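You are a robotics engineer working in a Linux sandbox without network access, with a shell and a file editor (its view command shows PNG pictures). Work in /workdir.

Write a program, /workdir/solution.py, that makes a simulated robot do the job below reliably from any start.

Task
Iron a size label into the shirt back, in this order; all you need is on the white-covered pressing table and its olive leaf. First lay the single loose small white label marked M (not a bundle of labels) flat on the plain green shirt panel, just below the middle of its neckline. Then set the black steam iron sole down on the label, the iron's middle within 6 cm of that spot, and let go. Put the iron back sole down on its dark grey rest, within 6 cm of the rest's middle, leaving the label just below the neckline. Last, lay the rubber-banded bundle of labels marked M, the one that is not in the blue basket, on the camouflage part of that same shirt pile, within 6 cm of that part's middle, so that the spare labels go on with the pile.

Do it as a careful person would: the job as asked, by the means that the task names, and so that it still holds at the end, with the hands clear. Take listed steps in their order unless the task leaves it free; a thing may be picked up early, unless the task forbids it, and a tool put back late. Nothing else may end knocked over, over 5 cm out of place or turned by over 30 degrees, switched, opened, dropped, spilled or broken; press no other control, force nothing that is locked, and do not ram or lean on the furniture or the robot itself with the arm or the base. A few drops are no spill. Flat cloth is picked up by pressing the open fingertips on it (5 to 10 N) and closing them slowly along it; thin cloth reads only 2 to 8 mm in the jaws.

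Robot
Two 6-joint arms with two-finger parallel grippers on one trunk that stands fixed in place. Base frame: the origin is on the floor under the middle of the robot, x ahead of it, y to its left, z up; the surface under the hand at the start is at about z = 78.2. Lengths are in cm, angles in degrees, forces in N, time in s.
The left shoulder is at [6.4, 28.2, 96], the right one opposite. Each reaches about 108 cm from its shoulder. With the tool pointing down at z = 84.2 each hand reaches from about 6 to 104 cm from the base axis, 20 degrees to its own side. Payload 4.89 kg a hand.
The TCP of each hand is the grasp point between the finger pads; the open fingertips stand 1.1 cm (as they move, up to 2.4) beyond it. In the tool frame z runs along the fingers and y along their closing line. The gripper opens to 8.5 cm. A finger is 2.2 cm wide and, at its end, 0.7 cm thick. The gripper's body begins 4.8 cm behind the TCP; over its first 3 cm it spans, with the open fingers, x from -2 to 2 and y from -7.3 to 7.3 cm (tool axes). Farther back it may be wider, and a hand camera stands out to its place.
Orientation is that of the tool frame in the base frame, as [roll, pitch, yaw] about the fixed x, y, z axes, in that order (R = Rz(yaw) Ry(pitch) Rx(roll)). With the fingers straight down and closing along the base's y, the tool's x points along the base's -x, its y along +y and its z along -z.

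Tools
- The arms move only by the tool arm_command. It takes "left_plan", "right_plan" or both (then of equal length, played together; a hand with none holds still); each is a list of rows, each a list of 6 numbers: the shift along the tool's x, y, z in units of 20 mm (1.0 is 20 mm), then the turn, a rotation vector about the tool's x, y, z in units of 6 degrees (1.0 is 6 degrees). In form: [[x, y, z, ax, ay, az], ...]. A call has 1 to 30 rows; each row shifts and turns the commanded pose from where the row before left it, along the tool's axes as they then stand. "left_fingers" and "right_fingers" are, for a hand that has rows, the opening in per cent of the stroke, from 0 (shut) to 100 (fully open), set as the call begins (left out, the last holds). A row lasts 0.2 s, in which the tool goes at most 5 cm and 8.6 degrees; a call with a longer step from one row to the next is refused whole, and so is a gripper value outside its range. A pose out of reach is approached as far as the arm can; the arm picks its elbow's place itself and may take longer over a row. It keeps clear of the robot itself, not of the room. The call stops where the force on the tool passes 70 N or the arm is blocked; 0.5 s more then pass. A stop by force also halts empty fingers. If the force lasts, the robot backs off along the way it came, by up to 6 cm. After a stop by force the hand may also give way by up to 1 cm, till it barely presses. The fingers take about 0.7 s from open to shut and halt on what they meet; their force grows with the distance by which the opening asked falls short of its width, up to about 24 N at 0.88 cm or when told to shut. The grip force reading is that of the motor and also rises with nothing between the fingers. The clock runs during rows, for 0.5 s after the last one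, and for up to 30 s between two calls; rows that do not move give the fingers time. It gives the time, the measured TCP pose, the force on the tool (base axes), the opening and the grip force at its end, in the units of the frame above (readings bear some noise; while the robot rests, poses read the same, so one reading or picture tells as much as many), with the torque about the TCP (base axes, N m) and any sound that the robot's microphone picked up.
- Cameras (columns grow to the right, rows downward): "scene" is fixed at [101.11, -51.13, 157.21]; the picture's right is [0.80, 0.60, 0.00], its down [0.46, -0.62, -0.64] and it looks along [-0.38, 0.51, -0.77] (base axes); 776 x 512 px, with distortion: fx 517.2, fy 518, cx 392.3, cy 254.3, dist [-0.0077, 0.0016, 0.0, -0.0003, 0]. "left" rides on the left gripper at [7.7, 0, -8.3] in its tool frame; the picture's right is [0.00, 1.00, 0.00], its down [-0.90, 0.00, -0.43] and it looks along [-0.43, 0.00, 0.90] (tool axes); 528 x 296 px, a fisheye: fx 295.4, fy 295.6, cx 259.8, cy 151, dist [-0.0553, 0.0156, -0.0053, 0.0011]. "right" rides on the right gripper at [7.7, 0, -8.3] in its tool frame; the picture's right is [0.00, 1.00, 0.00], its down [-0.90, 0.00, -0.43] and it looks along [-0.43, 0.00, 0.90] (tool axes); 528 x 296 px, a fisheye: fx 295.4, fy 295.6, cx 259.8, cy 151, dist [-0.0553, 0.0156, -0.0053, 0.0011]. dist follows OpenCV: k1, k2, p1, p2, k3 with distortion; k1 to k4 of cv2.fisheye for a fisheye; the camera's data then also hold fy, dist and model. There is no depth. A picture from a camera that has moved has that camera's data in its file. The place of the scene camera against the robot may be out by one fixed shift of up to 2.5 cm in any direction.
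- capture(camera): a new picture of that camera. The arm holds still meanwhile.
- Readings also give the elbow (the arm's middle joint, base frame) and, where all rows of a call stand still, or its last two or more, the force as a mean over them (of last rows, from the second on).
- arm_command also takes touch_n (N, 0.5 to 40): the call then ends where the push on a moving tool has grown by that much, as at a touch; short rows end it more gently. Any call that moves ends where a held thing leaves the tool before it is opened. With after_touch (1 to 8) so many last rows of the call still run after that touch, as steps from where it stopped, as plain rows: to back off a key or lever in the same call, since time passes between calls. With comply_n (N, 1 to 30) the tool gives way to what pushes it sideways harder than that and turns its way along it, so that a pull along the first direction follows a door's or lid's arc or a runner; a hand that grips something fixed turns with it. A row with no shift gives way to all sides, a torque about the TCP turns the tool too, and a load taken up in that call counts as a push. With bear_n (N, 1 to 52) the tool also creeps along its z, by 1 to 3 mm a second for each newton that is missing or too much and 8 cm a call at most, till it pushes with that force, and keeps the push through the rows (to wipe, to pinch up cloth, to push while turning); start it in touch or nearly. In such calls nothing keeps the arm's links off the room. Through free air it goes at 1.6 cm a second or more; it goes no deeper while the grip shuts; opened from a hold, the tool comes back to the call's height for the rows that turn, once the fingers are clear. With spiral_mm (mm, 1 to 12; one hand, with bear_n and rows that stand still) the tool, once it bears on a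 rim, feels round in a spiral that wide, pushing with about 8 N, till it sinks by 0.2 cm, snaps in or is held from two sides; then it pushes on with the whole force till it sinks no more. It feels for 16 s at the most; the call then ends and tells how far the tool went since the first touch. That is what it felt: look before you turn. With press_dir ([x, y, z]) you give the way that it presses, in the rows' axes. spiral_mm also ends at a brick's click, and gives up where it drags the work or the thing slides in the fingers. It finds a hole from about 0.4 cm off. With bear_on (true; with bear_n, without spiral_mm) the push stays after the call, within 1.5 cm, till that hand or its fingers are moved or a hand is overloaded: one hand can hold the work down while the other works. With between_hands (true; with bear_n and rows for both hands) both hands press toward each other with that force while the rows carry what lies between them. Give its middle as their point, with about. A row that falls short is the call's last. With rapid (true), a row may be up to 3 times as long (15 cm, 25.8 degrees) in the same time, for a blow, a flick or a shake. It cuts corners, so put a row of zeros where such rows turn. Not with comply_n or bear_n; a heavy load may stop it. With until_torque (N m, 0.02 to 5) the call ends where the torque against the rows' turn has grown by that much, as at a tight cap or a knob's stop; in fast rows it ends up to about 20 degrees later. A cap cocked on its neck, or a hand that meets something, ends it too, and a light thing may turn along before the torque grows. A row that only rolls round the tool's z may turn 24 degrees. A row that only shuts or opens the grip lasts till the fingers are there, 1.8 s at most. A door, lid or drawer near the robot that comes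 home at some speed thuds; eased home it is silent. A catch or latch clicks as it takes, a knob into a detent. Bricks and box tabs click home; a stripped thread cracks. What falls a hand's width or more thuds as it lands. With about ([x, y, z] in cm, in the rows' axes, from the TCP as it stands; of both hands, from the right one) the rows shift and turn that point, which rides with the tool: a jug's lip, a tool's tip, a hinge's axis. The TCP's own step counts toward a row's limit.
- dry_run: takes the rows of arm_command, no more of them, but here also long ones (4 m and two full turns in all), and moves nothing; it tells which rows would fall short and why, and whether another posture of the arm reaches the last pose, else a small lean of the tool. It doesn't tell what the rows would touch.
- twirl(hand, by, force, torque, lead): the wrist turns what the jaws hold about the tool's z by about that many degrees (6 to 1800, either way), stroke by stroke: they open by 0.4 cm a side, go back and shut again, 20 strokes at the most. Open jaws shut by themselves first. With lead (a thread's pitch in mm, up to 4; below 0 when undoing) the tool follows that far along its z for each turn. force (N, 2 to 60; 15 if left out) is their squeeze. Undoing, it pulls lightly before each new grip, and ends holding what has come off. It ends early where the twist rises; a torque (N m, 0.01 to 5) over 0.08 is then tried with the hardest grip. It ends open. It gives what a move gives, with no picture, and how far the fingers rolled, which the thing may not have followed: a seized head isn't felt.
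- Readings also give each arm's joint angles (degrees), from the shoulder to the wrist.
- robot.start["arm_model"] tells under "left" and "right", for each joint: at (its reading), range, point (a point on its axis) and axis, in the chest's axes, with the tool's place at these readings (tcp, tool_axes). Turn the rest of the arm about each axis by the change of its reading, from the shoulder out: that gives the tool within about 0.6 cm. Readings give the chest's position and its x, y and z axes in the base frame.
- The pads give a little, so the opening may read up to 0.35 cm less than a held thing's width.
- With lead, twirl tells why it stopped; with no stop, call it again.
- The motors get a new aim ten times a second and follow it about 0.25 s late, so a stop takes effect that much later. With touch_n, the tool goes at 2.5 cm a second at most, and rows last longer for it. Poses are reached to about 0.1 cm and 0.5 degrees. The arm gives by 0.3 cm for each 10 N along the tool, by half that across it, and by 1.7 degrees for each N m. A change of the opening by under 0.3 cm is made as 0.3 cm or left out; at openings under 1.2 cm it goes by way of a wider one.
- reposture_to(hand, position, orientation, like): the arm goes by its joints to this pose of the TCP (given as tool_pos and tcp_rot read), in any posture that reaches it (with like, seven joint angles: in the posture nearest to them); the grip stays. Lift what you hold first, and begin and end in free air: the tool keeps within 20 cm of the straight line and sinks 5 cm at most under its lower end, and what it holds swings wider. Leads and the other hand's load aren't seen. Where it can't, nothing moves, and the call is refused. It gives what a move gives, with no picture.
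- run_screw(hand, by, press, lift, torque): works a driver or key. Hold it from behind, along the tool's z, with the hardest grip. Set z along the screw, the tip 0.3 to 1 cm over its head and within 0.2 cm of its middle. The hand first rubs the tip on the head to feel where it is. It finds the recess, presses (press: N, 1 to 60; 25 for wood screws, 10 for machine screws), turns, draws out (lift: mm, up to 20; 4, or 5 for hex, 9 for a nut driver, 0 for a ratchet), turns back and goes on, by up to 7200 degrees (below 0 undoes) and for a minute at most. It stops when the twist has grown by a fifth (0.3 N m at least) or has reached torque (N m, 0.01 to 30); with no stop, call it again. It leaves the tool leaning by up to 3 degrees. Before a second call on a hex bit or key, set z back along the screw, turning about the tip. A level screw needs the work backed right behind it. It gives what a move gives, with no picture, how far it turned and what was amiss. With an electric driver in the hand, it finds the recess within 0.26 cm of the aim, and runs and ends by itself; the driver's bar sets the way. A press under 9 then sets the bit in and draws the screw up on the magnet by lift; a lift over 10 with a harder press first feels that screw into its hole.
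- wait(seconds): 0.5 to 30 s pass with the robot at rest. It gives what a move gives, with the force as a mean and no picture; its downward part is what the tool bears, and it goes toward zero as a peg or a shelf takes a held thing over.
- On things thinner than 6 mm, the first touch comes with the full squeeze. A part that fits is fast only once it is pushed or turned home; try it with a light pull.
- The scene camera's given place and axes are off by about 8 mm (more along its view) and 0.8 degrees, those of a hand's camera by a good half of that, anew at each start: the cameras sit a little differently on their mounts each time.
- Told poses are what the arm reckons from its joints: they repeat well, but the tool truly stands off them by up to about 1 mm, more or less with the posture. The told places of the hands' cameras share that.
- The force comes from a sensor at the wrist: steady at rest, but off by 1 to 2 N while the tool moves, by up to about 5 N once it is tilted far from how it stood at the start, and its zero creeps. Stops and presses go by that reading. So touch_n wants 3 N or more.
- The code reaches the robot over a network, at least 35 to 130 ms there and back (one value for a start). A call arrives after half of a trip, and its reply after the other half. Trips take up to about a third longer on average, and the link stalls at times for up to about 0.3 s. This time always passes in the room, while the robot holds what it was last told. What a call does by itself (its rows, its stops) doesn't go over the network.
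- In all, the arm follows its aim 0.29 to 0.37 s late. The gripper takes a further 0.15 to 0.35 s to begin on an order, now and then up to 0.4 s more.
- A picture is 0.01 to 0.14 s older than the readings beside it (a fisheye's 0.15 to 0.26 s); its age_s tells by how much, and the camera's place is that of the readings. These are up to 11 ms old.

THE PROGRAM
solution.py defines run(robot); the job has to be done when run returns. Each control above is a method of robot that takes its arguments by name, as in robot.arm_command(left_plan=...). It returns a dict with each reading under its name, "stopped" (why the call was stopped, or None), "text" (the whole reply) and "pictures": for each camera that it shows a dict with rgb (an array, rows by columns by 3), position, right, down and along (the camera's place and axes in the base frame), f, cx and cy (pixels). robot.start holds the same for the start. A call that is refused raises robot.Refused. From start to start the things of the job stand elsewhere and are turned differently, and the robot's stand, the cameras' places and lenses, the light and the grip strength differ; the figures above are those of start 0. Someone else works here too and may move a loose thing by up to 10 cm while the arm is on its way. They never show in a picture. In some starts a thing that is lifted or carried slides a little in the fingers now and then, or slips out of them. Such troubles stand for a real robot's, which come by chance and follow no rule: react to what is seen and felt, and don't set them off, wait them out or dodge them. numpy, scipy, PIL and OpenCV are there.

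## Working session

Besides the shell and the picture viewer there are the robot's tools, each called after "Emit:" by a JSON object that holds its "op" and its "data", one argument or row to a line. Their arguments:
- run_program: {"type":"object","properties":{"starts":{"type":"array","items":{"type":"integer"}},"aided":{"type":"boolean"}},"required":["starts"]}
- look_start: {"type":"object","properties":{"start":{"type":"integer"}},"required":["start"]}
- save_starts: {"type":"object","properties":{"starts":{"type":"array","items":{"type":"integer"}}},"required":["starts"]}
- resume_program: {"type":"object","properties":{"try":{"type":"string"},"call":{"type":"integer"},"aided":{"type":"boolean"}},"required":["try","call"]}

Start 0 reads:
time: 0.0
left_tool_pos: [66.54, 30.55, 103.33]
left_tcp_rot: [-180.0, 0.0, 180.0]
left_force: [0.0, 0.0, 0.0]
left_ft_torque: [0.0, 0.0, 0.0]
left_grip_width: 8.51
left_finger_force: 0.0
left_joint angles: [-1.9, 16.5, 0.0, 87.2, 103.6, 90.0, -1.9]
left_elbow: [18.1, 41.69, 136.79]
right_tool_pos: [55.16, -9.97, 108.89]
right_tcp_rot: [179.9, 0.0, -180.0]
right_force: [0.0, 0.0, 0.0]
right_ft_torque: [0.0, 0.0, 0.0]
right_grip_width: 8.51
right_finger_force: 0.1
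right_joint angles: [19.9, 11.1, 0.0, 85.6, 96.8, 89.9, 19.9]
right_elbow: [13.49, -38.61, 137.69]
chest position: [0.02, 0.01, 96.01]
chest axes: [[1.0, -0.0002, 0.0], [0.0002, 1.0, 0.0], [0.0, 0.0, 1.0]]
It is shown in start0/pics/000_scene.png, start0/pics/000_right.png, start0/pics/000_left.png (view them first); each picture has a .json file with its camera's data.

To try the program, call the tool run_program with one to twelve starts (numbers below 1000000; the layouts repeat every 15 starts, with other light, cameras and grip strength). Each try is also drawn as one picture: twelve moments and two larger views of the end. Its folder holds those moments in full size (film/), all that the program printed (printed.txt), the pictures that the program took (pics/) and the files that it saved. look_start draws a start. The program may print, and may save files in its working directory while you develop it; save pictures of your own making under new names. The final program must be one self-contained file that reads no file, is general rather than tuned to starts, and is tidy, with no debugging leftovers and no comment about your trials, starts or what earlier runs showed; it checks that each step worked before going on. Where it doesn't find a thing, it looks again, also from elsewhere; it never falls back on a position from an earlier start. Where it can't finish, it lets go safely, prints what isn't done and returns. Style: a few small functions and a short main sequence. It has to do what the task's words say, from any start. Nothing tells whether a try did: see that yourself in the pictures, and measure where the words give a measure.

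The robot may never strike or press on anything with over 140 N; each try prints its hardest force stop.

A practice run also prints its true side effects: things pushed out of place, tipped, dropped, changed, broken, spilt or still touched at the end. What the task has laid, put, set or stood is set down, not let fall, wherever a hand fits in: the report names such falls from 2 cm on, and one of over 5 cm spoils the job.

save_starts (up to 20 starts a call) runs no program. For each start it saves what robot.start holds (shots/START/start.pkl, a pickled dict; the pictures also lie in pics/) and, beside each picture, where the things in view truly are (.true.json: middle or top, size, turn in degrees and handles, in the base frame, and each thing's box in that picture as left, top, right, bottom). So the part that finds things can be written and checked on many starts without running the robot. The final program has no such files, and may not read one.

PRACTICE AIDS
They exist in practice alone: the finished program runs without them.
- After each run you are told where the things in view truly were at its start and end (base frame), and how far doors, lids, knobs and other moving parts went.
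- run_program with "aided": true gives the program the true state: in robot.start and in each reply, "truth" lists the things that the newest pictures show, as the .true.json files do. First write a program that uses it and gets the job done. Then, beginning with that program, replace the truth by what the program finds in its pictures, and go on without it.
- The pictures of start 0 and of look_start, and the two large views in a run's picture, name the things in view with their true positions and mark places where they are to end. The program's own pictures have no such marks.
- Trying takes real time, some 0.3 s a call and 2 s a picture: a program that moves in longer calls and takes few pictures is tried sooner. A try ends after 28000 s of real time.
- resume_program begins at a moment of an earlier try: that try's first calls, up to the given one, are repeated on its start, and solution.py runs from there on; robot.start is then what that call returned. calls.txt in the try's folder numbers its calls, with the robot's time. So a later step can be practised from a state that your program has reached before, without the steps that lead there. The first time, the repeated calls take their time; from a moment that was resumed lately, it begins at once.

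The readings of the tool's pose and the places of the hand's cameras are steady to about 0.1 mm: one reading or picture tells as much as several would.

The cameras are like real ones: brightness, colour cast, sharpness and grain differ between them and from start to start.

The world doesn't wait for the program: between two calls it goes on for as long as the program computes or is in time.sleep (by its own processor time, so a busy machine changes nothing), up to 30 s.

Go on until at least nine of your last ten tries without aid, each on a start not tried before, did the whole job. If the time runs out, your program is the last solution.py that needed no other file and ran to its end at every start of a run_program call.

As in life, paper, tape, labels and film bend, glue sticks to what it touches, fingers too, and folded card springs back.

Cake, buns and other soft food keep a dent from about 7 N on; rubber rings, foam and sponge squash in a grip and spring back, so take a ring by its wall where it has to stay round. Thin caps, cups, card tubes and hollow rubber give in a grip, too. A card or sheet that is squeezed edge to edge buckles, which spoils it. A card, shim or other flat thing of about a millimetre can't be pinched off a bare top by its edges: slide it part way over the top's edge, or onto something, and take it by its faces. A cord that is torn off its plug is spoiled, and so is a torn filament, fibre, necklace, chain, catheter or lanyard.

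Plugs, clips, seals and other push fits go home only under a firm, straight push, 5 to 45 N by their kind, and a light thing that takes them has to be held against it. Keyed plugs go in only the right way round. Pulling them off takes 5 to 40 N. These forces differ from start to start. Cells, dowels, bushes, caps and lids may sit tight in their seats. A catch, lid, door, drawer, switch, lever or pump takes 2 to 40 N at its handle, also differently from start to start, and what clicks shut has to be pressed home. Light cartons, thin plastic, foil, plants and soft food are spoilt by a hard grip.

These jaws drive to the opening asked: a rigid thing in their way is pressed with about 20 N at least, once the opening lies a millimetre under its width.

```bash
cd /workdir; ls -laR . | head -50; cat start0/pics/*.json
```

```text
.:
total 16
drwxr-xr-x  4 agent agent 4096 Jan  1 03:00 .
drwxr-xr-x 22 root  root  4096 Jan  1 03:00 ..
drwxr-xr-x  2 agent agent 4096 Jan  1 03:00 pics
drwxr-xr-x  3 agent agent 4096 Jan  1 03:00 start0

./pics:
total 8
drwxr-xr-x 2 agent agent 4096 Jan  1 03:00 .
drwxr-xr-x 4 agent agent 4096 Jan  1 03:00 ..

./start0:
total 12
drwxr-xr-x 3 agent agent 4096 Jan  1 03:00 .
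drwxr-xr-x 4 agent agent 4096 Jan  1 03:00 ..
drwxr-xr-x 2 agent agent 4096 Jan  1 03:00 pics

./start0/pics:
total 1088
drwxr-xr-x 2 agent agent   4096 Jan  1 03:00 .
drwxr-xr-x 3 agent agent   4096 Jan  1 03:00 ..
-rw-r--r-- 1 agent agent    268 Jan  1  1970 000_left.json
-rw-r--r-- 1 agent agent 262130 Jan  1  1970 000_left.png
-rw-r--r-- 1 agent agent    271 Jan  1  1970 000_right.json
-rw-r--r-- 1 agent agent 233745 Jan  1  1970 000_right.png
-rw-r--r-- 1 agent agent    270 Jan  1  1970 000_scene.json
-rw-r--r-- 1 agent agent 590684 Jan  1  1970 000_scene.png
{"position": [58.86, 30.6, 111.6], "right": [-0.0006, 1.0, 0.0001], "down": [0.9022, 0.0005, 0.4312], "along": [0.4312, 0.0004, -0.9022], "f": 295.4, "cx": 259.8, "cy": 151.0, "fy": 295.6, "dist": [-0.0553, 0.0156, -0.0053, 0.0011], "model": "fisheye", "age_s": 0.178}{"position": [47.46, -9.94, 117.26], "right": [-0.0002, 1.0, 0.0019], "down": [0.9021, -0.0006, 0.4314], "along": [0.4314, 0.0019, -0.9021], "f": 295.4, "cx": 259.8, "cy": 151.0, "fy": 295.6, "dist": [-0.0553, 0.0156, -0.0053, 0.0011], "model": "fisheye", "age_s": 0.184}{"position": [101.11, -51.13, 157.21], "right": [0.8015, 0.598, 0.0], "down": [0.46, -0.6166, -0.6389], "along": [-0.3821, 0.5121, -0.7693], "f": 517.2, "cx": 392.3, "cy": 254.3, "fy": 518.0, "dist": [-0.0077, 0.0016, 0.0, -0.0003, 0], "model": "radial", "age_s": 0.017}
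```

View /workdir/start0/pics/000_scene.png

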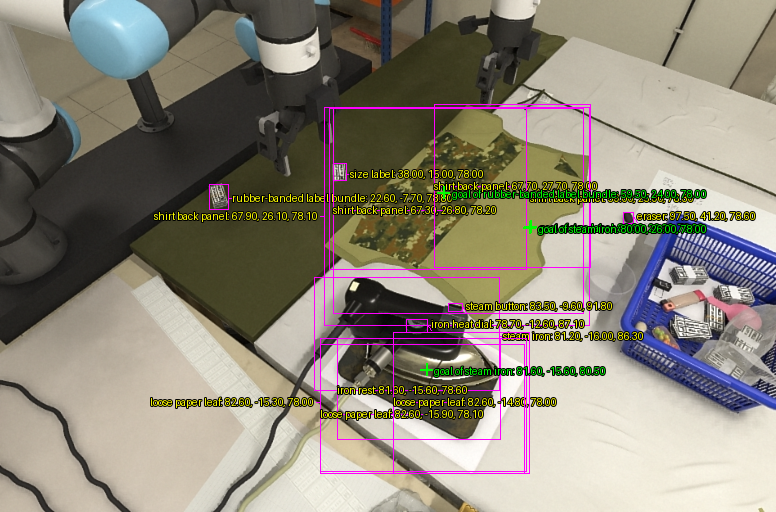

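View /workdir/start0/pics/000_right.png

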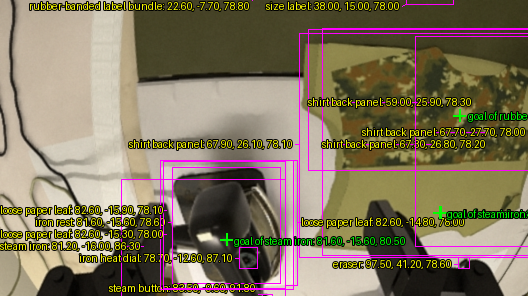

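View /workdir/start0/pics/000_left.png

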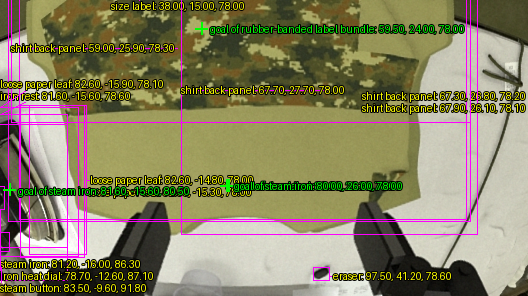

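Emit:
{"op": "save_starts", "data": {
  "starts": [0,1,2,3,4,5,6,7,8,9,10,11,12,13,14,15,16,17,18,19]
}}

```text
shots/0: start.pkl, pics/000_scene.true.json, pics/000_right.true.json, pics/000_left.true.json
shots/1: start.pkl, pics/000_scene.true.json, pics/000_right.true.json, pics/000_left.true.json
shots/2: start.pkl, pics/000_scene.true.json, pics/000_right.true.json, pics/000_left.true.json
shots/3: start.pkl, pics/000_scene.true.json, pics/000_right.true.json, pics/000_left.true.json
shots/4: start.pkl, pics/000_scene.true.json, pics/000_right.true.json, pics/000_left.true.json
shots/5: start.pkl, pics/000_scene.true.json, pics/000_right.true.json, pics/000_left.true.json
shots/6: start.pkl, pics/000_scene.true.json, pics/000_right.true.json, pics/000_left.true.json
shots/7: start.pkl, pics/000_scene.true.json, pics/000_right.true.json, pics/000_left.true.json
shots/8: start.pkl, pics/000_scene.true.json, pics/000_right.true.json, pics/000_left.true.json
shots/9: start.pkl, pics/000_scene.true.json, pics/000_right.true.json, pics/000_left.true.json
shots/10: start.pkl, pics/000_scene.true.json, pics/000_right.true.json, pics/000_left.true.json
shots/11: start.pkl, pics/000_scene.true.json, pics/000_right.true.json, pics/000_left.true.json
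shots/12: start.pkl, pics/000_scene.true.json, pics/000_right.true.json, pics/000_left.true.json
shots/13: start.pkl, pics/000_scene.true.json, pics/000_right.true.json, pics/000_left.true.json
shots/14: start.pkl, pics/000_scene.true.json, pics/000_right.true.json, pics/000_left.true.json
shots/15: start.pkl, pics/000_scene.true.json, pics/000_right.true.json, pics/000_left.true.json
shots/16: start.pkl, pics/000_scene.true.json, pics/000_right.true.json, pics/000_left.true.json
shots/17: start.pkl, pics/000_scene.true.json, pics/000_right.true.json, pics/000_left.true.json
shots/18: start.pkl, pics/000_scene.true.json, pics/000_right.true.json, pics/000_left.true.json
shots/19: start.pkl, pics/000_scene.true.json, pics/000_right.true.json, pics/000_left.true.json
```

```bash
cd /workdir; ls shots/0 shots/0/pics; cat shots/0/pics/000_scene.true.json; echo; python3 -c "
import pickle
s=pickle.load(open('shots/0/start.pkl','rb'))
for k,v in s.items():
    if k=='pictures':
        for c,p in v.items(): print(c,{a:(b if a!='rgb' else b.shape) for a,b in p.items()})
    else: print(k,':',v)
"; nproc; python3 -V; pip list 2>/dev/null
```

```text
shots/0:
pics
start.pkl

shots/0/pics:
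000_left.json
000_left.png
000_left.true.json
000_right.json
000_right.png
000_right.true.json
000_scene.json
000_scene.png
000_scene.true.json
{"time_s": 0.0, "things": [{"name": "size label", "centre": [38.0, 15.0, 78.0], "corners": [[41.0, 13.8, 78.0], [37.1, 18.1, 78.0], [35.0, 16.2, 78.0], [38.9, 11.9, 78.0]], "top_z": 78.0, "own_corners": [[35.0, 16.2, 78.0], [38.9, 11.9, 78.0], [41.0, 13.8, 78.0], [37.1, 18.1, 78.0]], "lies_open": 1.0, "box": [333, 163, 346, 180]}, {"name": "panel neck area", "top": [80.0, 26.3, 78.0], "size": [14.0, 12.0], "yaw": -90.0}, {"name": "steam iron", "centre": [81.2, -16.0, 86.3], "size": [27.0, 18.5, 14.2], "yaw": 17.0, "tilt": 0, "foot_top_z": [79.1, 93.4], "handles": [[78.7, -13.4, 91.7]], "box": [314, 277, 499, 390]}, {"name": "pressing table", "top": [96.0, 40.0, 78.0], "size": [132.0, 78.0], "yaw": -90.0}, {"name": "iron rest", "centre": [81.6, -15.6, 78.6], "size": [14.4, 24.8, 1.1], "yaw": -82.0, "tilt": 0, "foot_top_z": [78.1, 79.2], "box": [337, 338, 500, 439]}, {"name": "rubber-banded label bundle", "centre": [22.6, -7.7, 78.8], "size": [5.9, 3.0, 1.6], "yaw": -31.0, "tilt": 0, "foot_top_z": [78.0, 79.6], "box": [209, 184, 228, 209]}, {"name": "shirt back panel", "centre": [67.3, 26.8, 78.2], "corners": [[84.6, 1.2, 78.2], [84.7, 46.7, 78.3], [48.4, 54.3, 78.2], [49.9, -1.2, 78.2]], "top_z": 79.1, "own_corners": [[48.4, 54.3, 78.2], [49.9, -1.2, 78.2], [84.6, 1.2, 78.2], [77.6, 46.3, 78.3]], "lies_open": 1.0, "box": [333, 108, 583, 313]}, {"name": "shirt back panel", "centre": [67.7, 27.7, 78.0], "corners": [[85.4, 1.4, 78.0], [82.6, 56.3, 78.0], [47.9, 56.2, 78.0], [50.4, -2.3, 78.0]], "top_z": 78.0, "own_corners": [[47.9, 56.2, 78.0], [50.4, -2.3, 78.0], [85.4, 1.4, 78.0], [82.6, 56.3, 78.0]], "lies_open": 1.0, "box": [434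, 104, 590, 267]}, {"name": "shirt back panel", "centre": [67.9, 26.1, 78.1], "corners": [[85.5, -1.1, 78.0], [83.1, 54.2, 78.1], [49.2, 55.6, 78.1], [50.1, -4.2, 78.0]], "top_z": 78.2, "own_corners": [[49.2, 55.6, 78.1], [50.1, -4.2, 78.0], [85.5, -1.1, 78.0], [83.1, 54.2, 78.1]], "lies_open": 1.0, "box": [324, 107, 589, 325]}, {"name": "shirt back panel", "centre": [59.0, 25.9, 78.3], "corners": [[69.0, 2.3, 78.2], [68.5, 49.9, 78.3], [49.4, 54.8, 78.3], [50.0, -2.5, 78.2]], "top_z": 78.7, "own_corners": [[49.4, 54.8, 78.3], [50.0, -2.5, 78.2], [53.8, -0.6, 78.4], [61.1, 42.0, 78.5]], "lies_open": 0.57, "box": [329, 108, 526, 269]}, {"name": "iron heat dial", "centre": [78.7, -12.6, 87.1], "handles": [[78.7, -12.6, 87.2]], "moves": "turns", "axis": [0.0, 0.0, -1.0], "pivot": [78.7, -12.6, 86.6], "now": 180.0, "shut_open": [0.0, 240.0], "box": [406, 319, 427, 332]}, {"name": "steam button", "centre": [83.5, -9.6, 91.8], "moves": "slides", "axis": [0.29, -0.96, 0.0], "now": -0.0, "shut_open": [0.0, 0.4], "box": [448, 303, 462, 311]}, {"name": "eraser", "centre": [97.5, 41.2, 78.6], "size": [2.9, 1.8, 1.2], "yaw": -52.0, "tilt": 1, "foot_top_z": [78.0, 79.2], "box": [623, 212, 633, 223]}, {"name": "loose paper leaf", "centre": [82.6, -14.8, 78.0], "corners": [[97.8, -24.5, 78.0], [96.6, -3.5, 78.0], [67.4, -5.1, 78.0], [68.6, -26.1, 78.0]], "top_z": 78.0, "own_corners": [[67.4, -5.1, 78.0], [68.6, -26.1, 78.0], [97.8, -24.5, 78.0], [96.6, -3.5, 78.0]], "lies_open": 1.0, "box": [393, 332, 529, 473]}, {"name": "loose paper leaf", "centre": [82.6, -15.3, 78.0], "corners": [[97.9, -24.2, 78.0], [96.4, -4.3, 78.0], [67.3, -6.4, 78.1], [68.8, -26.4, 78.0]], "top_z": 78.1, "own_corners": [[67.3, -6.4, 78.1], [68.8, -26.4, 78.0], [97.9, -24.2, 78.0], [96.4, -4.3, 78.0]], "lies_open":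 1.0, "box": [320, 338, 526, 471]}, {"name": "loose paper leaf", "centre": [82.6, -15.9, 78.1], "corners": [[97.6, -24.7, 78.1], [96.8, -5.9, 78.1], [67.6, -7.2, 78.1], [68.4, -25.9, 78.0]], "top_z": 78.1, "own_corners": [[67.6, -7.2, 78.1], [68.4, -25.9, 78.0], [97.6, -24.7, 78.1], [96.8, -5.9, 78.1]], "lies_open": 1.0, "box": [320, 344, 524, 473]}]}
stopped : None
text : time: 0.0
left_tool_pos: [66.54, 30.55, 103.33]
left_tcp_rot: [-180.0, 0.0, 180.0]
left_force: [0.0, 0.0, 0.0]
left_ft_torque: [0.0, 0.0, 0.0]
left_grip_width: 8.51
left_finger_force: 0.0
left_joint angles: [-1.9, 16.5, 0.0, 87.2, 103.6, 90.0, -1.9]
left_elbow: [18.1, 41.69, 136.79]
right_tool_pos: [55.16, -9.97, 108.89]
right_tcp_rot: [179.9, 0.0, -180.0]
right_force: [0.0, 0.0, 0.0]
right_ft_torque: [0.0, 0.0, 0.0]
right_grip_width: 8.51
right_finger_force: 0.1
right_joint angles: [19.9, 11.1, 0.0, 85.6, 96.8, 89.9, 19.9]
right_elbow: [13.49, -38.61, 137.69]
chest position: [0.02, 0.01, 96.01]
chest axes: [[1.0, -0.0002, 0.0], [0.0002, 1.0, 0.0], [0.0, 0.0, 1.0]]
time : 0.0
left_tool_pos : [66.54, 30.55, 103.33]
left_tcp_rot : [-180.0, 0.0, 180.0]
left_force : [0.0, 0.0, 0.0]
left_ft_torque : [0.0, 0.0, 0.0]
left_grip_width : 8.51
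left_finger_force : 0.0
left_joint angles : [-1.9, 16.5, 0.0, 87.2, 103.6, 90.0, -1.9]
left_elbow : [18.1, 41.69, 136.79]
right_tool_pos : [55.16, -9.97, 108.89]
right_tcp_rot : [179.9, 0.0, -180.0]
right_force : [0.0, 0.0, 0.0]
right_ft_torque : [0.0, 0.0, 0.0]
right_grip_width : 8.51
right_finger_force : 0.1
right_joint angles : [19.9, 11.1, 0.0, 85.6, 96.8, 89.9, 19.9]
right_elbow : [13.49, -38.61, 137.69]
chest position : [0.02, 0.01, 96.01]
chest axes : [[1.0, -0.0002, 0.0], [0.0002, 1.0, 0.0], [0.0, 0.0, 1.0]]
scene {'position': array([101.11, -51.13, 157.21]), 'right': array([0.8015, 0.598 , 0.    ]), 'down': array([ 0.46  , -0.6166, -0.6389]), 'along': array([-0.3821,  0.5121, -0.7693]), 'f': 517.2, 'cx': 392.3, 'cy': 254.3, 'fy': 518.0, 'dist': array([-0.0077,  0.0016,  0.    , -0.0003,  0.    ]), 'model': 'radial', 'age_s': 0.017, 'rgb': (512, 776, 3)}
right {'position': array([ 47.46,  -9.94, 117.26]), 'right': array([-2.0e-04,  1.0e+00,  1.9e-03]), 'down': array([ 9.021e-01, -6.000e-04,  4.314e-01]), 'along': array([ 0.4314,  0.0019, -0.9021]), 'f': 295.4, 'cx': 259.8, 'cy': 151.0, 'fy': 295.6, 'dist': array([-0.0553,  0.0156, -0.0053,  0.0011]), 'model': 'fisheye', 'age_s': 0.184, 'rgb': (296, 528, 3)}
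left {'position': array([ 58.86,  30.6 , 111.6 ]), 'right': array([-6.e-04,  1.e+00,  1.e-04]), 'down': array([9.022e-01, 5.000e-04, 4.312e-01]), 'along': array([ 4.312e-01,  4.000e-04, -9.022e-01]), 'f': 295.4, 'cx': 259.8, 'cy': 151.0, 'fy': 295.6, 'dist': array([-0.0553,  0.0156, -0.0053,  0.0011]), 'model': 'fisheye', 'age_s': 0.178, 'rgb': (296, 528, 3)}
arm_model : {'left': {'at': [-1.86, 16.47, 0.0, 87.15, 103.62, 89.99, -1.88], 'range': [[-170.0, 170.0], [-95.0, 112.0], [0.0, 0.0], [2.0, 164.0], [-66.0, 273.0], [-170.0, 170.0], [-175.0, 175.0]], 'point': [[6.0, 42.0, 0.0], [6.45, 28.21, 0.0], [6.45, 28.21, 0.0], [18.07, 41.69, 40.76], [56.14, 42.92, 31.52], [56.56, 30.23, 31.52], [66.55, 30.55, 21.52]], 'axis': [[0.0, 0.0, -1.0], [-0.0324, 0.9995, 0.0], [0.0, 0.0, 0.0], [-0.0324, 0.9995, 0.0], [0.0324, -0.9995, 0.0], [0.9995, 0.0324, -0.0001], [0.0001, 0.0001, 1.0]], 'slides': [False, False, False, False, False, False, False], 'tcp': [66.55, 30.55, 7.32], 'tool_axes': [[-1.0, 0.0004, 0.0001], [0.0004, 1.0, -0.0001], [-0.0001, -0.0001, -1.0]]}, 'right': {'at': [19.87, 11.13, 0.0, 85.62, 96.79, 89.94, 19.9], 'range': [[-170.0, 170.0], [-95.0, 112.0], [0.0, 0.0], [2.0, 164.0], [-66.0, 273.0], [-170.0, 170.0], [-175.0, 175.0]], 'point': [[6.0, -42.0, 0.0], [1.31, -29.02, 0.0], [1.31, -29.02, 0.0], [13.48, -38.55, 41.7], [50.09, -25.32, 37.1], [45.77, -13.38, 37.1], [55.18, -9.97, 27.1]], 'axis': [[0.0, 0.0, 1.0], [-0.3399, 0.9405, 0.0], [0.0, 0.0, 0.0], [-0.3399, 0.9405, 0.0], [0.3399, -0.9405, 0.0], [-0.9405, -0.3399, -0.0008], [0.0003, 0.0013, -1.0]], 'slides': [False, False, False, False, False, False, False], 'tcp': [55.18, -9.95, 12.9], 'tool_axes': [[-1.0, 0.0006, -0.0003], [0.0006, 1.0, 0.0013], [0.0003, 0.0013, -1.0]]}}
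2
Python 3.13.15
```

```bash
cd /workdir; cat > truth.py <<'E'
import json,pickle,sys
for i in range(20):
    s=pickle.load(open(f'shots/{i}/start.pkl','rb'))
    T={}
    for c in('scene','left','right'):
        for t in json.load(open(f'shots/{i}/pics/000_{c}.true.json'))['things']:
            T.setdefault(t['name'],t)
    print(i,s['left_tool_pos'],s['right_tool_pos'],s['chest position'],s['chest axes'][0],s['pictures']['scene']['position'])
    for n in['size label','panel neck area','steam iron','iron rest','rubber-banded label bundle','pressing table','eraser','iron heat dial','steam button']:
        t=T.get(n)
        if t: print('   ',n,{k:v for k,v in t.items() if k in('centre','top','size','yaw','handles','own_corners','tilt')})
        else: print('   ',n,'MISSING')
    print('    others',[n for n in T if n not in ['size label','panel neck area','steam iron','iron rest','rubber-banded label bundle','pressing table','eraser','iron heat dial','steam button']])
E
python3 truth.py
python3 -c "
from PIL import Image
for g in range(4):
    W=Image.new('RGB',(776*2,512*2))
    for k in range(4):
        W.paste(Image.open(f'shots/{g*4+k}/pics/000_scene.png'),(776*(k%2),512*(k//2)))
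    W.save(f'pics/m{g}.png')
"
```

```text
0 [66.54, 30.55, 103.33] [55.16, -9.97, 108.89] [0.02, 0.01, 96.01] [1.0, -0.0002, 0.0] [101.11 -51.13 157.21]
    size label {'centre': [38.0, 15.0, 78.0], 'own_corners': [[35.0, 16.2, 78.0], [38.9, 11.9, 78.0], [41.0, 13.8, 78.0], [37.1, 18.1, 78.0]]}
    panel neck area {'top': [80.0, 26.3, 78.0], 'size': [14.0, 12.0], 'yaw': -90.0}
    steam iron {'centre': [81.2, -16.0, 86.3], 'size': [27.0, 18.5, 14.2], 'yaw': 17.0, 'tilt': 0, 'handles': [[78.7, -13.4, 91.7]]}
    iron rest {'centre': [81.6, -15.6, 78.6], 'size': [14.4, 24.8, 1.1], 'yaw': -82.0, 'tilt': 0}
    rubber-banded label bundle {'centre': [22.6, -7.7, 78.8], 'size': [5.9, 3.0, 1.6], 'yaw': -31.0, 'tilt': 0}
    pressing table {'top': [96.0, 40.0, 78.0], 'size': [132.0, 78.0], 'yaw': -90.0}
    eraser {'centre': [97.5, 41.2, 78.6], 'size': [2.9, 1.8, 1.2], 'yaw': -52.0, 'tilt': 1}
    iron heat dial {'centre': [78.7, -12.6, 87.1], 'handles': [[78.7, -12.6, 87.2]]}
    steam button {'centre': [83.5, -9.6, 91.8]}
    others ['shirt back panel', 'loose paper leaf']
1 [63.15, 45.62, 102.44] [54.08, -14.64, 103.23] [-0.0, -0.01, 96.01] [1.0, -0.0002, 0.0] [112.43 -43.94 154.57]
    size label {'centre': [38.0, 15.0, 78.0], 'own_corners': [[35.0, 16.2, 78.0], [38.9, 11.9, 78.0], [41.0, 13.8, 78.0], [37.1, 18.1, 78.0]]}
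    panel neck area {'top': [80.0, 26.3, 78.0], 'size': [14.0, 12.0], 'yaw': -90.0}
    steam iron {'centre': [81.2, -16.0, 86.3], 'size': [27.0, 18.5, 14.2], 'yaw': 17.0, 'tilt': 0, 'handles': [[78.7, -13.4, 91.7]]}
    iron rest {'centre': [81.6, -15.6, 78.6], 'size': [14.4, 24.8, 1.1], 'yaw': -82.0, 'tilt': 0}
    rubber-banded label bundle {'centre': [33.2, -0.5, 78.8], 'size': [5.9, 3.0, 1.6], 'yaw': -158.0, 'tilt': 0}
    pressing table {'top': [96.0, 40.0, 78.0], 'size': [132.0, 78.0], 'yaw': -90.0}
    eraser MISSING
    iron heat dial {'centre': [78.7, -12.6, 87.1], 'handles': [[78.7, -12.6, 87.2]]}
    steam button {'centre': [83.5, -9.6, 91.8]}
    others ['shirt back panel', 'looped cloth scrap', 'uncut label strip', 'bundle ticket', 'loose paper leaf']
2 [64.05, 22.23, 108.08] [52.37, -19.98, 105.45] [0.0, -0.01, 95.99] [1.0, -0.0002, 0.0] [146.11 -78.47 218.6 ]
    size label {'centre': [38.0, 5.0, 78.0], 'own_corners': [[35.0, 6.2, 78.0], [38.9, 1.9, 78.0], [41.0, 3.8, 78.0], [37.1, 8.1, 78.0]]}
    panel neck area {'top': [80.0, 16.3, 78.0], 'size': [14.0, 12.0], 'yaw': -90.0}
    steam iron {'centre': [81.2, -26.0, 86.3], 'size': [27.0, 18.5, 14.2], 'yaw': 17.0, 'tilt': 0, 'handles': [[78.7, -23.4, 91.7]]}
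    iron rest {'centre': [81.6, -25.6, 78.6], 'size': [14.4, 24.8, 1.1], 'yaw': -82.0, 'tilt': 0}
    rubber-banded label bundle {'centre': [40.3, -20.2, 78.8], 'size': [5.9, 3.0, 1.6], 'yaw': 48.0, 'tilt': 0}
    pressing table {'top': [96.0, 30.0, 78.0], 'size': [132.0, 78.0], 'yaw': -90.0}
    eraser MISSING
    iron heat dial {'centre': [78.7, -22.6, 87.1], 'handles': [[78.7, -22.6, 87.2]]}
    steam button {'centre': [83.5, -19.6, 91.8]}
    others ['shirt back panel', 'uncut label strip', 'loose paper leaf']
3 [50.17, 25.03, 106.02] [51.86, -21.46, 103.24] [0.02, -0.01, 95.99] [1.0, -0.0002, 0.0] [ 67.6  -86.35 144.53]
    size label {'centre': [38.0, 5.0, 78.0], 'own_corners': [[35.0, 6.2, 78.0], [38.9, 1.9, 78.0], [41.0, 3.8, 78.0], [37.1, 8.1, 78.0]]}
    panel neck area {'top': [80.0, 16.3, 78.0], 'size': [14.0, 12.0], 'yaw': -90.0}
    steam iron {'centre': [81.2, -26.0, 86.3], 'size': [27.0, 18.5, 14.2], 'yaw': 17.0, 'tilt': 0, 'handles': [[78.7, -23.4, 91.7]]}
    iron rest {'centre': [81.6, -25.6, 78.6], 'size': [14.4, 24.8, 1.1], 'yaw': -82.0, 'tilt': 0}
    rubber-banded label bundle {'centre': [42.1, -7.9, 78.8], 'size': [5.9, 3.0, 1.6], 'yaw': -13.0, 'tilt': 0}
    pressing table {'top': [96.0, 30.0, 78.0], 'size': [132.0, 78.0], 'yaw': -90.0}
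    eraser MISSING
    iron heat dial {'centre': [78.7, -22.6, 87.1], 'handles': [[78.7, -22.6, 87.2]]}
    steam button {'centre': [83.5, -19.6, 91.8]}
    others ['shirt back panel', 'uncut label strip', 'loose paper leaf']
4 [56.84, 31.12, 111.66] [53.64, -16.12, 105.86] [0.03, -0.0, 96.01] [1.0, -0.0002, 0.0] [142.86 -58.45 173.03]
    size label {'centre': [43.0, 15.0, 78.0], 'own_corners': [[40.0, 16.2, 78.0], [43.9, 11.9, 78.0], [46.0, 13.8, 78.0], [42.1, 18.1, 78.0]]}
    panel neck area {'top': [85.0, 26.3, 78.0], 'size': [14.0, 12.0], 'yaw': -90.0}
    steam iron {'centre': [86.2, -16.0, 86.3], 'size': [27.0, 18.5, 14.2], 'yaw': 17.0, 'tilt': 0, 'handles': [[83.7, -13.4, 91.7]]}
    iron rest {'centre': [86.6, -15.6, 78.6], 'size': [14.4, 24.8, 1.1], 'yaw': -82.0, 'tilt': 0}
    rubber-banded label bundle {'centre': [26.7, -2.8, 78.8], 'size': [5.9, 3.0, 1.6], 'yaw': 111.0, 'tilt': 0}
    pressing table {'top': [101.0, 40.0, 78.0], 'size': [132.0, 78.0], 'yaw': -90.0}
    eraser MISSING
    iron heat dial {'centre': [83.7, -12.6, 87.1], 'handles': [[83.7, -12.6, 87.2]]}
    steam button {'centre': [88.5, -9.6, 91.8]}
    others ['shirt back panel', 'uncut label strip', 'loose paper leaf']
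5 [52.42, 19.83, 110.46] [63.13, -20.69, 106.21] [0.01, -0.01, 96.01] [1.0, -0.0002, 0.0] [109.9   -9.11 171.19]
    size label {'centre': [38.0, 10.0, 78.0], 'own_corners': [[35.0, 11.2, 78.0], [38.9, 6.9, 78.0], [41.0, 8.8, 78.0], [37.1, 13.1, 78.0]]}
    panel neck area {'top': [80.0, 21.3, 78.0], 'size': [14.0, 12.0], 'yaw': -90.0}
    steam iron {'centre': [81.2, -21.0, 86.3], 'size': [27.0, 18.5, 14.2], 'yaw': 17.0, 'tilt': 0, 'handles': [[78.7, -18.4, 91.7]]}
    iron rest {'centre': [81.6, -20.6, 78.6], 'size': [14.4, 24.8, 1.1], 'yaw': -82.0, 'tilt': 0}
    rubber-banded label bundle {'centre': [32.9, -12.2, 78.8], 'size': [5.9, 3.0, 1.6], 'yaw': 134.0, 'tilt': 0}
    pressing table {'top': [96.0, 35.0, 78.0], 'size': [132.0, 78.0], 'yaw': -90.0}
    eraser MISSING
    iron heat dial {'centre': [78.7, -17.6, 87.1], 'handles': [[78.7, -17.6, 87.2]]}
    steam button {'centre': [83.5, -14.6, 91.8]}
    others ['shirt back panel', 'loose paper leaf']
6 [52.18, 20.5, 111.42] [53.01, -18.24, 110.5] [-0.0, -0.01, 96.0] [1.0, -0.0002, 0.0] [ 58.07 -77.5  152.  ]
    size label {'centre': [43.0, 10.0, 78.0], 'own_corners': [[40.0, 11.2, 78.0], [43.9, 6.9, 78.0], [46.0, 8.8, 78.0], [42.1, 13.1, 78.0]]}
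    panel neck area {'top': [85.0, 21.3, 78.0], 'size': [14.0, 12.0], 'yaw': -90.0}
    steam iron {'centre': [86.2, -21.0, 86.3], 'size': [27.0, 18.5, 14.2], 'yaw': 17.0, 'tilt': 0, 'handles': [[83.7, -18.4, 91.7]]}
    iron rest {'centre': [86.6, -20.6, 78.6], 'size': [14.4, 24.8, 1.1], 'yaw': -82.0, 'tilt': 0}
    rubber-banded label bundle {'centre': [30.3, -23.1, 78.8], 'size': [5.9, 3.0, 1.6], 'yaw': -178.0, 'tilt': 0}
    pressing table {'top': [101.0, 35.0, 78.0], 'size': [132.0, 78.0], 'yaw': -90.0}
    eraser MISSING
    iron heat dial {'centre': [83.7, -17.6, 87.1], 'handles': [[83.7, -17.6, 87.2]]}
    steam button {'centre': [88.5, -14.6, 91.8]}
    others ['shirt back panel', 'uncut label strip']
7 [57.2, 29.37, 107.37] [52.53, -19.51, 103.1] [-0.02, -0.0, 96.0] [1.0, -0.0002, 0.0] [ 94.35 -63.61 154.89]
    size label {'centre': [38.0, 10.0, 78.0], 'own_corners': [[35.0, 11.2, 78.0], [38.9, 6.9, 78.0], [41.0, 8.8, 78.0], [37.1, 13.1, 78.0]]}
    panel neck area {'top': [80.0, 21.3, 78.0], 'size': [14.0, 12.0], 'yaw': -90.0}
    steam iron {'centre': [81.2, -21.0, 86.3], 'size': [27.0, 18.5, 14.2], 'yaw': 17.0, 'tilt': 0, 'handles': [[78.7, -18.4, 91.7]]}
    iron rest {'centre': [81.6, -20.6, 78.6], 'size': [14.4, 24.8, 1.1], 'yaw': -82.0, 'tilt': 0}
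    rubber-banded label bundle {'centre': [45.1, -15.4, 78.8], 'size': [5.9, 3.0, 1.6], 'yaw': -177.0, 'tilt': 0}
    pressing table {'top': [96.0, 35.0, 78.0], 'size': [132.0, 78.0], 'yaw': -90.0}
    eraser MISSING
    iron heat dial {'centre': [78.7, -17.6, 87.1], 'handles': [[78.7, -17.6, 87.2]]}
    steam button {'centre': [83.5, -14.6, 91.8]}
    others ['shirt back panel', 'uncut label strip', 'loose paper leaf']
8 [69.24, 27.67, 102.58] [56.17, -29.88, 110.69] [0.01, -0.0, 95.98] [1.0, -0.0002, 0.0] [163.99 -50.61 159.2 ]
    size label {'centre': [43.0, 5.0, 78.0], 'own_corners': [[40.0, 6.2, 78.0], [43.9, 1.9, 78.0], [46.0, 3.8, 78.0], [42.1, 8.1, 78.0]]}
    panel neck area {'top': [85.0, 16.3, 78.0], 'size': [14.0, 12.0], 'yaw': -90.0}
    steam iron {'centre': [86.2, -26.0, 86.3], 'size': [27.0, 18.5, 14.2], 'yaw': 17.0, 'tilt': 0, 'handles': [[83.7, -23.4, 91.7]]}
    iron rest {'centre': [86.6, -25.6, 78.6], 'size': [14.4, 24.8, 1.1], 'yaw': -82.0, 'tilt': 0}
    rubber-banded label bundle {'centre': [35.3, -34.1, 78.8], 'size': [5.9, 3.0, 1.6], 'yaw': 37.0, 'tilt': 0}
    pressing table {'top': [101.0, 30.0, 78.0], 'size': [132.0, 78.0], 'yaw': -90.0}
    eraser {'centre': [102.5, 31.2, 78.6], 'size': [2.9, 1.8, 1.2], 'yaw': -52.0, 'tilt': 1}
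    iron heat dial {'centre': [83.7, -22.6, 87.1], 'handles': [[83.7, -22.6, 87.2]]}
    steam button {'centre': [88.5, -19.6, 91.8]}
    others ['shirt back panel', 'uncut label strip', 'looped cloth scrap', 'bundle ticket']
9 [51.72, 21.62, 103.49] [54.54, -12.86, 110.15] [0.0, 0.02, 95.98] [1.0, -0.0002, 0.0] [ 58.69 -76.12 146.75]
    size label {'centre': [38.0, 15.0, 78.0], 'own_corners': [[35.0, 16.2, 78.0], [38.9, 11.9, 78.0], [41.0, 13.8, 78.0], [37.1, 18.1, 78.0]]}
    panel neck area {'top': [80.0, 26.3, 78.0], 'size': [14.0, 12.0], 'yaw': -90.0}
    steam iron {'centre': [81.2, -16.0, 86.3], 'size': [27.0, 18.5, 14.2], 'yaw': 17.0, 'tilt': 0, 'handles': [[78.7, -13.4, 91.7]]}
    iron rest {'centre': [81.6, -15.6, 78.6], 'size': [14.4, 24.8, 1.1], 'yaw': -82.0, 'tilt': 0}
    rubber-banded label bundle {'centre': [38.0, -24.5, 78.8], 'size': [5.9, 3.0, 1.6], 'yaw': 40.0, 'tilt': 0}
    pressing table {'top': [96.0, 40.0, 78.0], 'size': [132.0, 78.0], 'yaw': -90.0}
    eraser MISSING
    iron heat dial {'centre': [78.7, -12.6, 87.1], 'handles': [[78.7, -12.6, 87.2]]}
    steam button {'centre': [83.5, -9.6, 91.8]}
    others ['shirt back panel', 'uncut label strip', 'loose paper leaf']
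10 [57.82, 24.8, 112.21] [61.36, -23.02, 103.77] [-0.0, 0.0, 96.0] [1.0, -0.0002, 0.0] [110.1   23.05 166.82]
    size label {'centre': [38.0, 10.0, 78.0], 'own_corners': [[35.0, 11.2, 78.0], [38.9, 6.9, 78.0], [41.0, 8.8, 78.0], [37.1, 13.1, 78.0]]}
    panel neck area {'top': [80.0, 21.3, 78.0], 'size': [14.0, 12.0], 'yaw': -90.0}
    steam iron {'centre': [81.2, -21.0, 86.3], 'size': [27.0, 18.5, 14.2], 'yaw': 17.0, 'tilt': 0, 'handles': [[78.7, -18.4, 91.7]]}
    iron rest {'centre': [81.6, -20.6, 78.6], 'size': [14.4, 24.8, 1.1], 'yaw': -82.0, 'tilt': 0}
    rubber-banded label bundle {'centre': [25.8, -1.6, 78.8], 'size': [5.9, 3.0, 1.6], 'yaw': -105.0, 'tilt': 0}
    pressing table {'top': [96.0, 35.0, 78.0], 'size': [132.0, 78.0], 'yaw': -90.0}
    eraser MISSING
    iron heat dial {'centre': [78.7, -17.6, 87.1], 'handles': [[78.7, -17.6, 87.2]]}
    steam button {'centre': [83.5, -14.6, 91.8]}
    others ['loose paper leaf', 'shirt back panel', 'uncut label strip']
11 [56.74, 20.4, 112.13] [52.4, -19.9, 111.13] [0.01, 0.01, 95.99] [1.0, -0.0002, 0.0] [148.34 -90.46 205.27]
    size label {'centre': [38.0, 10.0, 78.0], 'own_corners': [[35.0, 11.2, 78.0], [38.9, 6.9, 78.0], [41.0, 8.8, 78.0], [37.1, 13.1, 78.0]]}
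    panel neck area {'top': [80.0, 21.3, 78.0], 'size': [14.0, 12.0], 'yaw': -90.0}
    steam iron {'centre': [81.2, -21.0, 86.3], 'size': [27.0, 18.5, 14.2], 'yaw': 17.0, 'tilt': 0, 'handles': [[78.7, -18.4, 91.7]]}
    iron rest {'centre': [81.6, -20.6, 78.6], 'size': [14.4, 24.8, 1.1], 'yaw': -82.0, 'tilt': 0}
    rubber-banded label bundle {'centre': [27.1, -22.0, 78.8], 'size': [5.9, 3.0, 1.6], 'yaw': 118.0, 'tilt': 0}
    pressing table {'top': [96.0, 35.0, 78.0], 'size': [132.0, 78.0], 'yaw': -90.0}
    eraser MISSING
    iron heat dial {'centre': [78.7, -17.6, 87.1], 'handles': [[78.7, -17.6, 87.2]]}
    steam button {'centre': [83.5, -14.6, 91.8]}
    others ['shirt back panel', 'uncut label strip', 'loose paper leaf']
12 [58.82, 31.43, 104.92] [59.87, -16.14, 106.74] [-0.01, -0.02, 96.0] [1.0, -0.0002, 0.0] [ 65.84 -79.7  147.22]
    size label {'centre': [38.0, 10.0, 78.0], 'own_corners': [[35.0, 11.2, 78.0], [38.9, 6.9, 78.0], [41.0, 8.8, 78.0], [37.1, 13.1, 78.0]]}
    panel neck area {'top': [80.0, 21.3, 78.0], 'size': [14.0, 12.0], 'yaw': -90.0}
    steam iron {'centre': [81.2, -21.0, 86.3], 'size': [27.0, 18.5, 14.2], 'yaw': 17.0, 'tilt': 0, 'handles': [[78.7, -18.4, 91.7]]}
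    iron rest {'centre': [81.6, -20.6, 78.6], 'size': [14.4, 24.8, 1.1], 'yaw': -82.0, 'tilt': 0}
    rubber-banded label bundle {'centre': [26.8, 4.7, 78.8], 'size': [5.9, 3.0, 1.6], 'yaw': 166.0, 'tilt': 0}
    pressing table {'top': [96.0, 35.0, 78.0], 'size': [132.0, 78.0], 'yaw': -90.0}
    eraser MISSING
    iron heat dial {'centre': [78.7, -17.6, 87.1], 'handles': [[78.7, -17.6, 87.2]]}
    steam button {'centre': [83.5, -14.6, 91.8]}
    others ['shirt back panel', 'loose paper leaf']
13 [58.88, 24.83, 104.04] [53.37, -17.13, 107.37] [-0.01, 0.01, 96.0] [1.0, 0.0, 0.0] [116.63 -49.3  148.61]
    size label {'centre': [38.0, 10.0, 78.0], 'own_corners': [[35.0, 11.2, 78.0], [38.9, 6.9, 78.0], [41.0, 8.8, 78.0], [37.1, 13.1, 78.0]]}
    panel neck area {'top': [80.0, 21.3, 78.0], 'size': [14.0, 12.0], 'yaw': -90.0}
    steam iron {'centre': [81.2, -21.0, 86.3], 'size': [27.0, 18.5, 14.2], 'yaw': 17.0, 'tilt': 0, 'handles': [[78.7, -18.4, 91.7]]}
    iron rest {'centre': [81.6, -20.6, 78.6], 'size': [14.4, 24.8, 1.1], 'yaw': -82.0, 'tilt': 0}
    rubber-banded label bundle {'centre': [41.6, 3.3, 78.8], 'size': [5.9, 3.0, 1.6], 'yaw': -121.0, 'tilt': 0}
    pressing table {'top': [96.0, 35.0, 78.0], 'size': [132.0, 78.0], 'yaw': -90.0}
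    eraser MISSING
    iron heat dial {'centre': [78.7, -17.5, 87.1], 'handles': [[78.7, -17.5, 87.2]]}
    steam button {'centre': [83.5, -14.6, 91.8]}
    others ['shirt back panel', 'uncut label strip', 'loose paper leaf']
14 [67.69, 34.34, 106.56] [52.28, -20.16, 107.3] [-0.0, 0.01, 96.01] [1.0, 0.0, 0.0] [126.86 -77.25 177.17]
    size label {'centre': [38.0, 5.0, 78.0], 'own_corners': [[35.0, 6.2, 78.0], [38.9, 1.9, 78.0], [41.0, 3.8, 78.0], [37.1, 8.1, 78.0]]}
    panel neck area {'top': [80.0, 16.3, 78.0], 'size': [14.0, 12.0], 'yaw': -90.0}
    steam iron {'centre': [81.2, -26.0, 86.3], 'size': [27.0, 18.5, 14.2], 'yaw': 17.0, 'tilt': 0, 'handles': [[78.7, -23.4, 91.7]]}
    iron rest {'centre': [81.6, -25.6, 78.6], 'size': [14.4, 24.8, 1.1], 'yaw': -82.0, 'tilt': 0}
    rubber-banded label bundle {'centre': [32.0, -14.1, 78.8], 'size': [5.9, 3.0, 1.6], 'yaw': 163.0, 'tilt': 0}
    pressing table {'top': [96.0, 30.0, 78.0], 'size': [132.0, 78.0], 'yaw': -90.0}
    eraser {'centre': [97.5, 31.2, 78.6], 'size': [2.9, 1.8, 1.2], 'yaw': -52.0, 'tilt': 1}
    iron heat dial {'centre': [78.7, -22.5, 87.1], 'handles': [[78.7, -22.5, 87.2]]}
    steam button {'centre': [83.5, -19.6, 91.8]}
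    others ['shirt back panel', 'looped cloth scrap', 'bundle ticket', 'uncut label strip']
15 [50.56, 24.23, 108.18] [54.27, -14.01, 110.41] [0.0, 0.0, 96.0] [1.0, -0.0002, 0.0] [106.34 -57.8  145.9 ]
    size label {'centre': [38.0, 15.0, 78.0], 'own_corners': [[35.0, 16.2, 78.0], [38.9, 11.9, 78.0], [41.0, 13.8, 78.0], [37.1, 18.1, 78.0]]}
    panel neck area {'top': [80.0, 26.3, 78.0], 'size': [14.0, 12.0], 'yaw': -90.0}
    steam iron {'centre': [81.2, -16.0, 86.3], 'size': [27.0, 18.5, 14.2], 'yaw': 17.0, 'tilt': 0, 'handles': [[78.7, -13.4, 91.7]]}
    iron rest {'centre': [81.6, -15.6, 78.6], 'size': [14.4, 24.8, 1.1], 'yaw': -82.0, 'tilt': 0}
    rubber-banded label bundle {'centre': [22.6, -7.7, 78.8], 'size': [5.9, 3.0, 1.6], 'yaw': -31.0, 'tilt': 0}
    pressing table {'top': [96.0, 40.0, 78.0], 'size': [132.0, 78.0], 'yaw': -90.0}
    eraser MISSING
    iron heat dial {'centre': [78.7, -12.6, 87.1], 'handles': [[78.7, -12.6, 87.2]]}
    steam button {'centre': [83.5, -9.6, 91.8]}
    others ['shirt back panel', 'uncut label strip', 'loose paper leaf']
16 [50.19, 35.19, 110.45] [54.69, -12.25, 107.22] [0.01, -0.02, 96.02] [1.0, -0.0002, 0.0] [110.77 -55.63 143.62]
    size label {'centre': [38.0, 15.0, 78.0], 'own_corners': [[35.0, 16.2, 78.0], [38.9, 11.9, 78.0], [41.0, 13.8, 78.0], [37.1, 18.1, 78.0]]}
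    panel neck area {'top': [80.0, 26.3, 78.0], 'size': [14.0, 12.0], 'yaw': -90.0}
    steam iron {'centre': [81.2, -16.0, 86.3], 'size': [27.0, 18.5, 14.2], 'yaw': 17.0, 'tilt': 0, 'handles': [[78.7, -13.4, 91.7]]}
    iron rest {'centre': [81.6, -15.6, 78.6], 'size': [14.4, 24.8, 1.1], 'yaw': -82.0, 'tilt': 0}
    rubber-banded label bundle {'centre': [33.2, -0.5, 78.8], 'size': [5.9, 3.0, 1.6], 'yaw': -158.0, 'tilt': 0}
    pressing table {'top': [96.0, 40.0, 78.0], 'size': [132.0, 78.0], 'yaw': -90.0}
    eraser MISSING
    iron heat dial {'centre': [78.7, -12.6, 87.1], 'handles': [[78.7, -12.6, 87.2]]}
    steam button {'centre': [83.5, -9.6, 91.8]}
    others ['shirt back panel', 'uncut label strip', 'loose paper leaf']
17 [60.18, 21.81, 111.46] [55.67, -22.78, 108.19] [0.03, -0.01, 96.01] [1.0, -0.0002, 0.0] [106.51 -62.47 151.49]
    size label {'centre': [38.0, 5.0, 78.0], 'own_corners': [[35.0, 6.2, 78.0], [38.9, 1.9, 78.0], [41.0, 3.8, 78.0], [37.1, 8.1, 78.0]]}
    panel neck area {'top': [80.0, 16.3, 78.0], 'size': [14.0, 12.0], 'yaw': -90.0}
    steam iron {'centre': [81.2, -26.0, 86.3], 'size': [27.0, 18.5, 14.2], 'yaw': 17.0, 'tilt': 0, 'handles': [[78.7, -23.4, 91.7]]}
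    iron rest {'centre': [81.6, -25.6, 78.6], 'size': [14.4, 24.8, 1.1], 'yaw': -82.0, 'tilt': 0}
    rubber-banded label bundle {'centre': [40.3, -20.2, 78.8], 'size': [5.9, 3.0, 1.6], 'yaw': 48.0, 'tilt': 0}
    pressing table {'top': [96.0, 30.0, 78.0], 'size': [132.0, 78.0], 'yaw': -90.0}
    eraser MISSING
    iron heat dial {'centre': [78.7, -22.6, 87.1], 'handles': [[78.7, -22.6, 87.2]]}
    steam button {'centre': [83.5, -19.6, 91.8]}
    others ['shirt back panel', 'uncut label strip', 'loose paper leaf']
18 [67.77, 32.43, 105.24] [52.93, -18.56, 106.89] [0.01, 0.01, 96.0] [1.0, 0.0, 0.0] [119.62 -83.3  177.39]
    size label {'centre': [38.0, 5.0, 78.0], 'own_corners': [[35.0, 6.2, 78.0], [38.9, 1.9, 78.0], [41.0, 3.8, 78.0], [37.1, 8.1, 78.0]]}
    panel neck area {'top': [80.0, 16.3, 78.0], 'size': [14.0, 12.0], 'yaw': -90.0}
    steam iron {'centre': [81.2, -26.0, 86.3], 'size': [27.0, 18.5, 14.2], 'yaw': 17.0, 'tilt': 0, 'handles': [[78.7, -23.4, 91.7]]}
    iron rest {'centre': [81.6, -25.6, 78.6], 'size': [14.4, 24.8, 1.1], 'yaw': -82.0, 'tilt': 0}
    rubber-banded label bundle {'centre': [42.1, -7.9, 78.8], 'size': [5.9, 3.0, 1.6], 'yaw': -13.0, 'tilt': 0}
    pressing table {'top': [96.0, 30.0, 78.0], 'size': [132.0, 78.0], 'yaw': -90.0}
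    eraser {'centre': [97.5, 31.2, 78.6], 'size': [2.9, 1.8, 1.2], 'yaw': -52.0, 'tilt': 1}
    iron heat dial {'centre': [78.7, -22.5, 87.1], 'handles': [[78.7, -22.5, 87.2]]}
    steam button {'centre': [83.5, -19.6, 91.8]}
    others ['shirt back panel', 'looped cloth scrap', 'bundle ticket', 'loose paper leaf']
19 [53.56, 36.17, 110.03] [54.03, -14.92, 106.71] [-0.02, -0.01, 96.0] [1.0, -0.0002, 0.0] [135.39 -54.7  183.22]
    size label {'centre': [43.0, 15.0, 78.0], 'own_corners': [[40.0, 16.2, 78.0], [43.9, 11.9, 78.0], [46.0, 13.8, 78.0], [42.1, 18.1, 78.0]]}
    panel neck area {'top': [85.0, 26.3, 78.0], 'size': [14.0, 12.0], 'yaw': -90.0}
    steam iron {'centre': [86.2, -16.0, 86.3], 'size': [27.0, 18.5, 14.2], 'yaw': 17.0, 'tilt': 0, 'handles': [[83.7, -13.4, 91.7]]}
    iron rest {'centre': [86.6, -15.6, 78.6], 'size': [14.4, 24.8, 1.1], 'yaw': -82.0, 'tilt': 0}
    rubber-banded label bundle {'centre': [26.7, -2.8, 78.8], 'size': [5.9, 3.0, 1.6], 'yaw': 111.0, 'tilt': 0}
    pressing table {'top': [101.0, 40.0, 78.0], 'size': [132.0, 78.0], 'yaw': -90.0}
    eraser MISSING
    iron heat dial {'centre': [83.7, -12.6, 87.1], 'handles': [[83.7, -12.6, 87.2]]}
    steam button {'centre': [88.5, -9.6, 91.8]}
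    others ['shirt back panel', 'uncut label strip', 'loose paper leaf']
```

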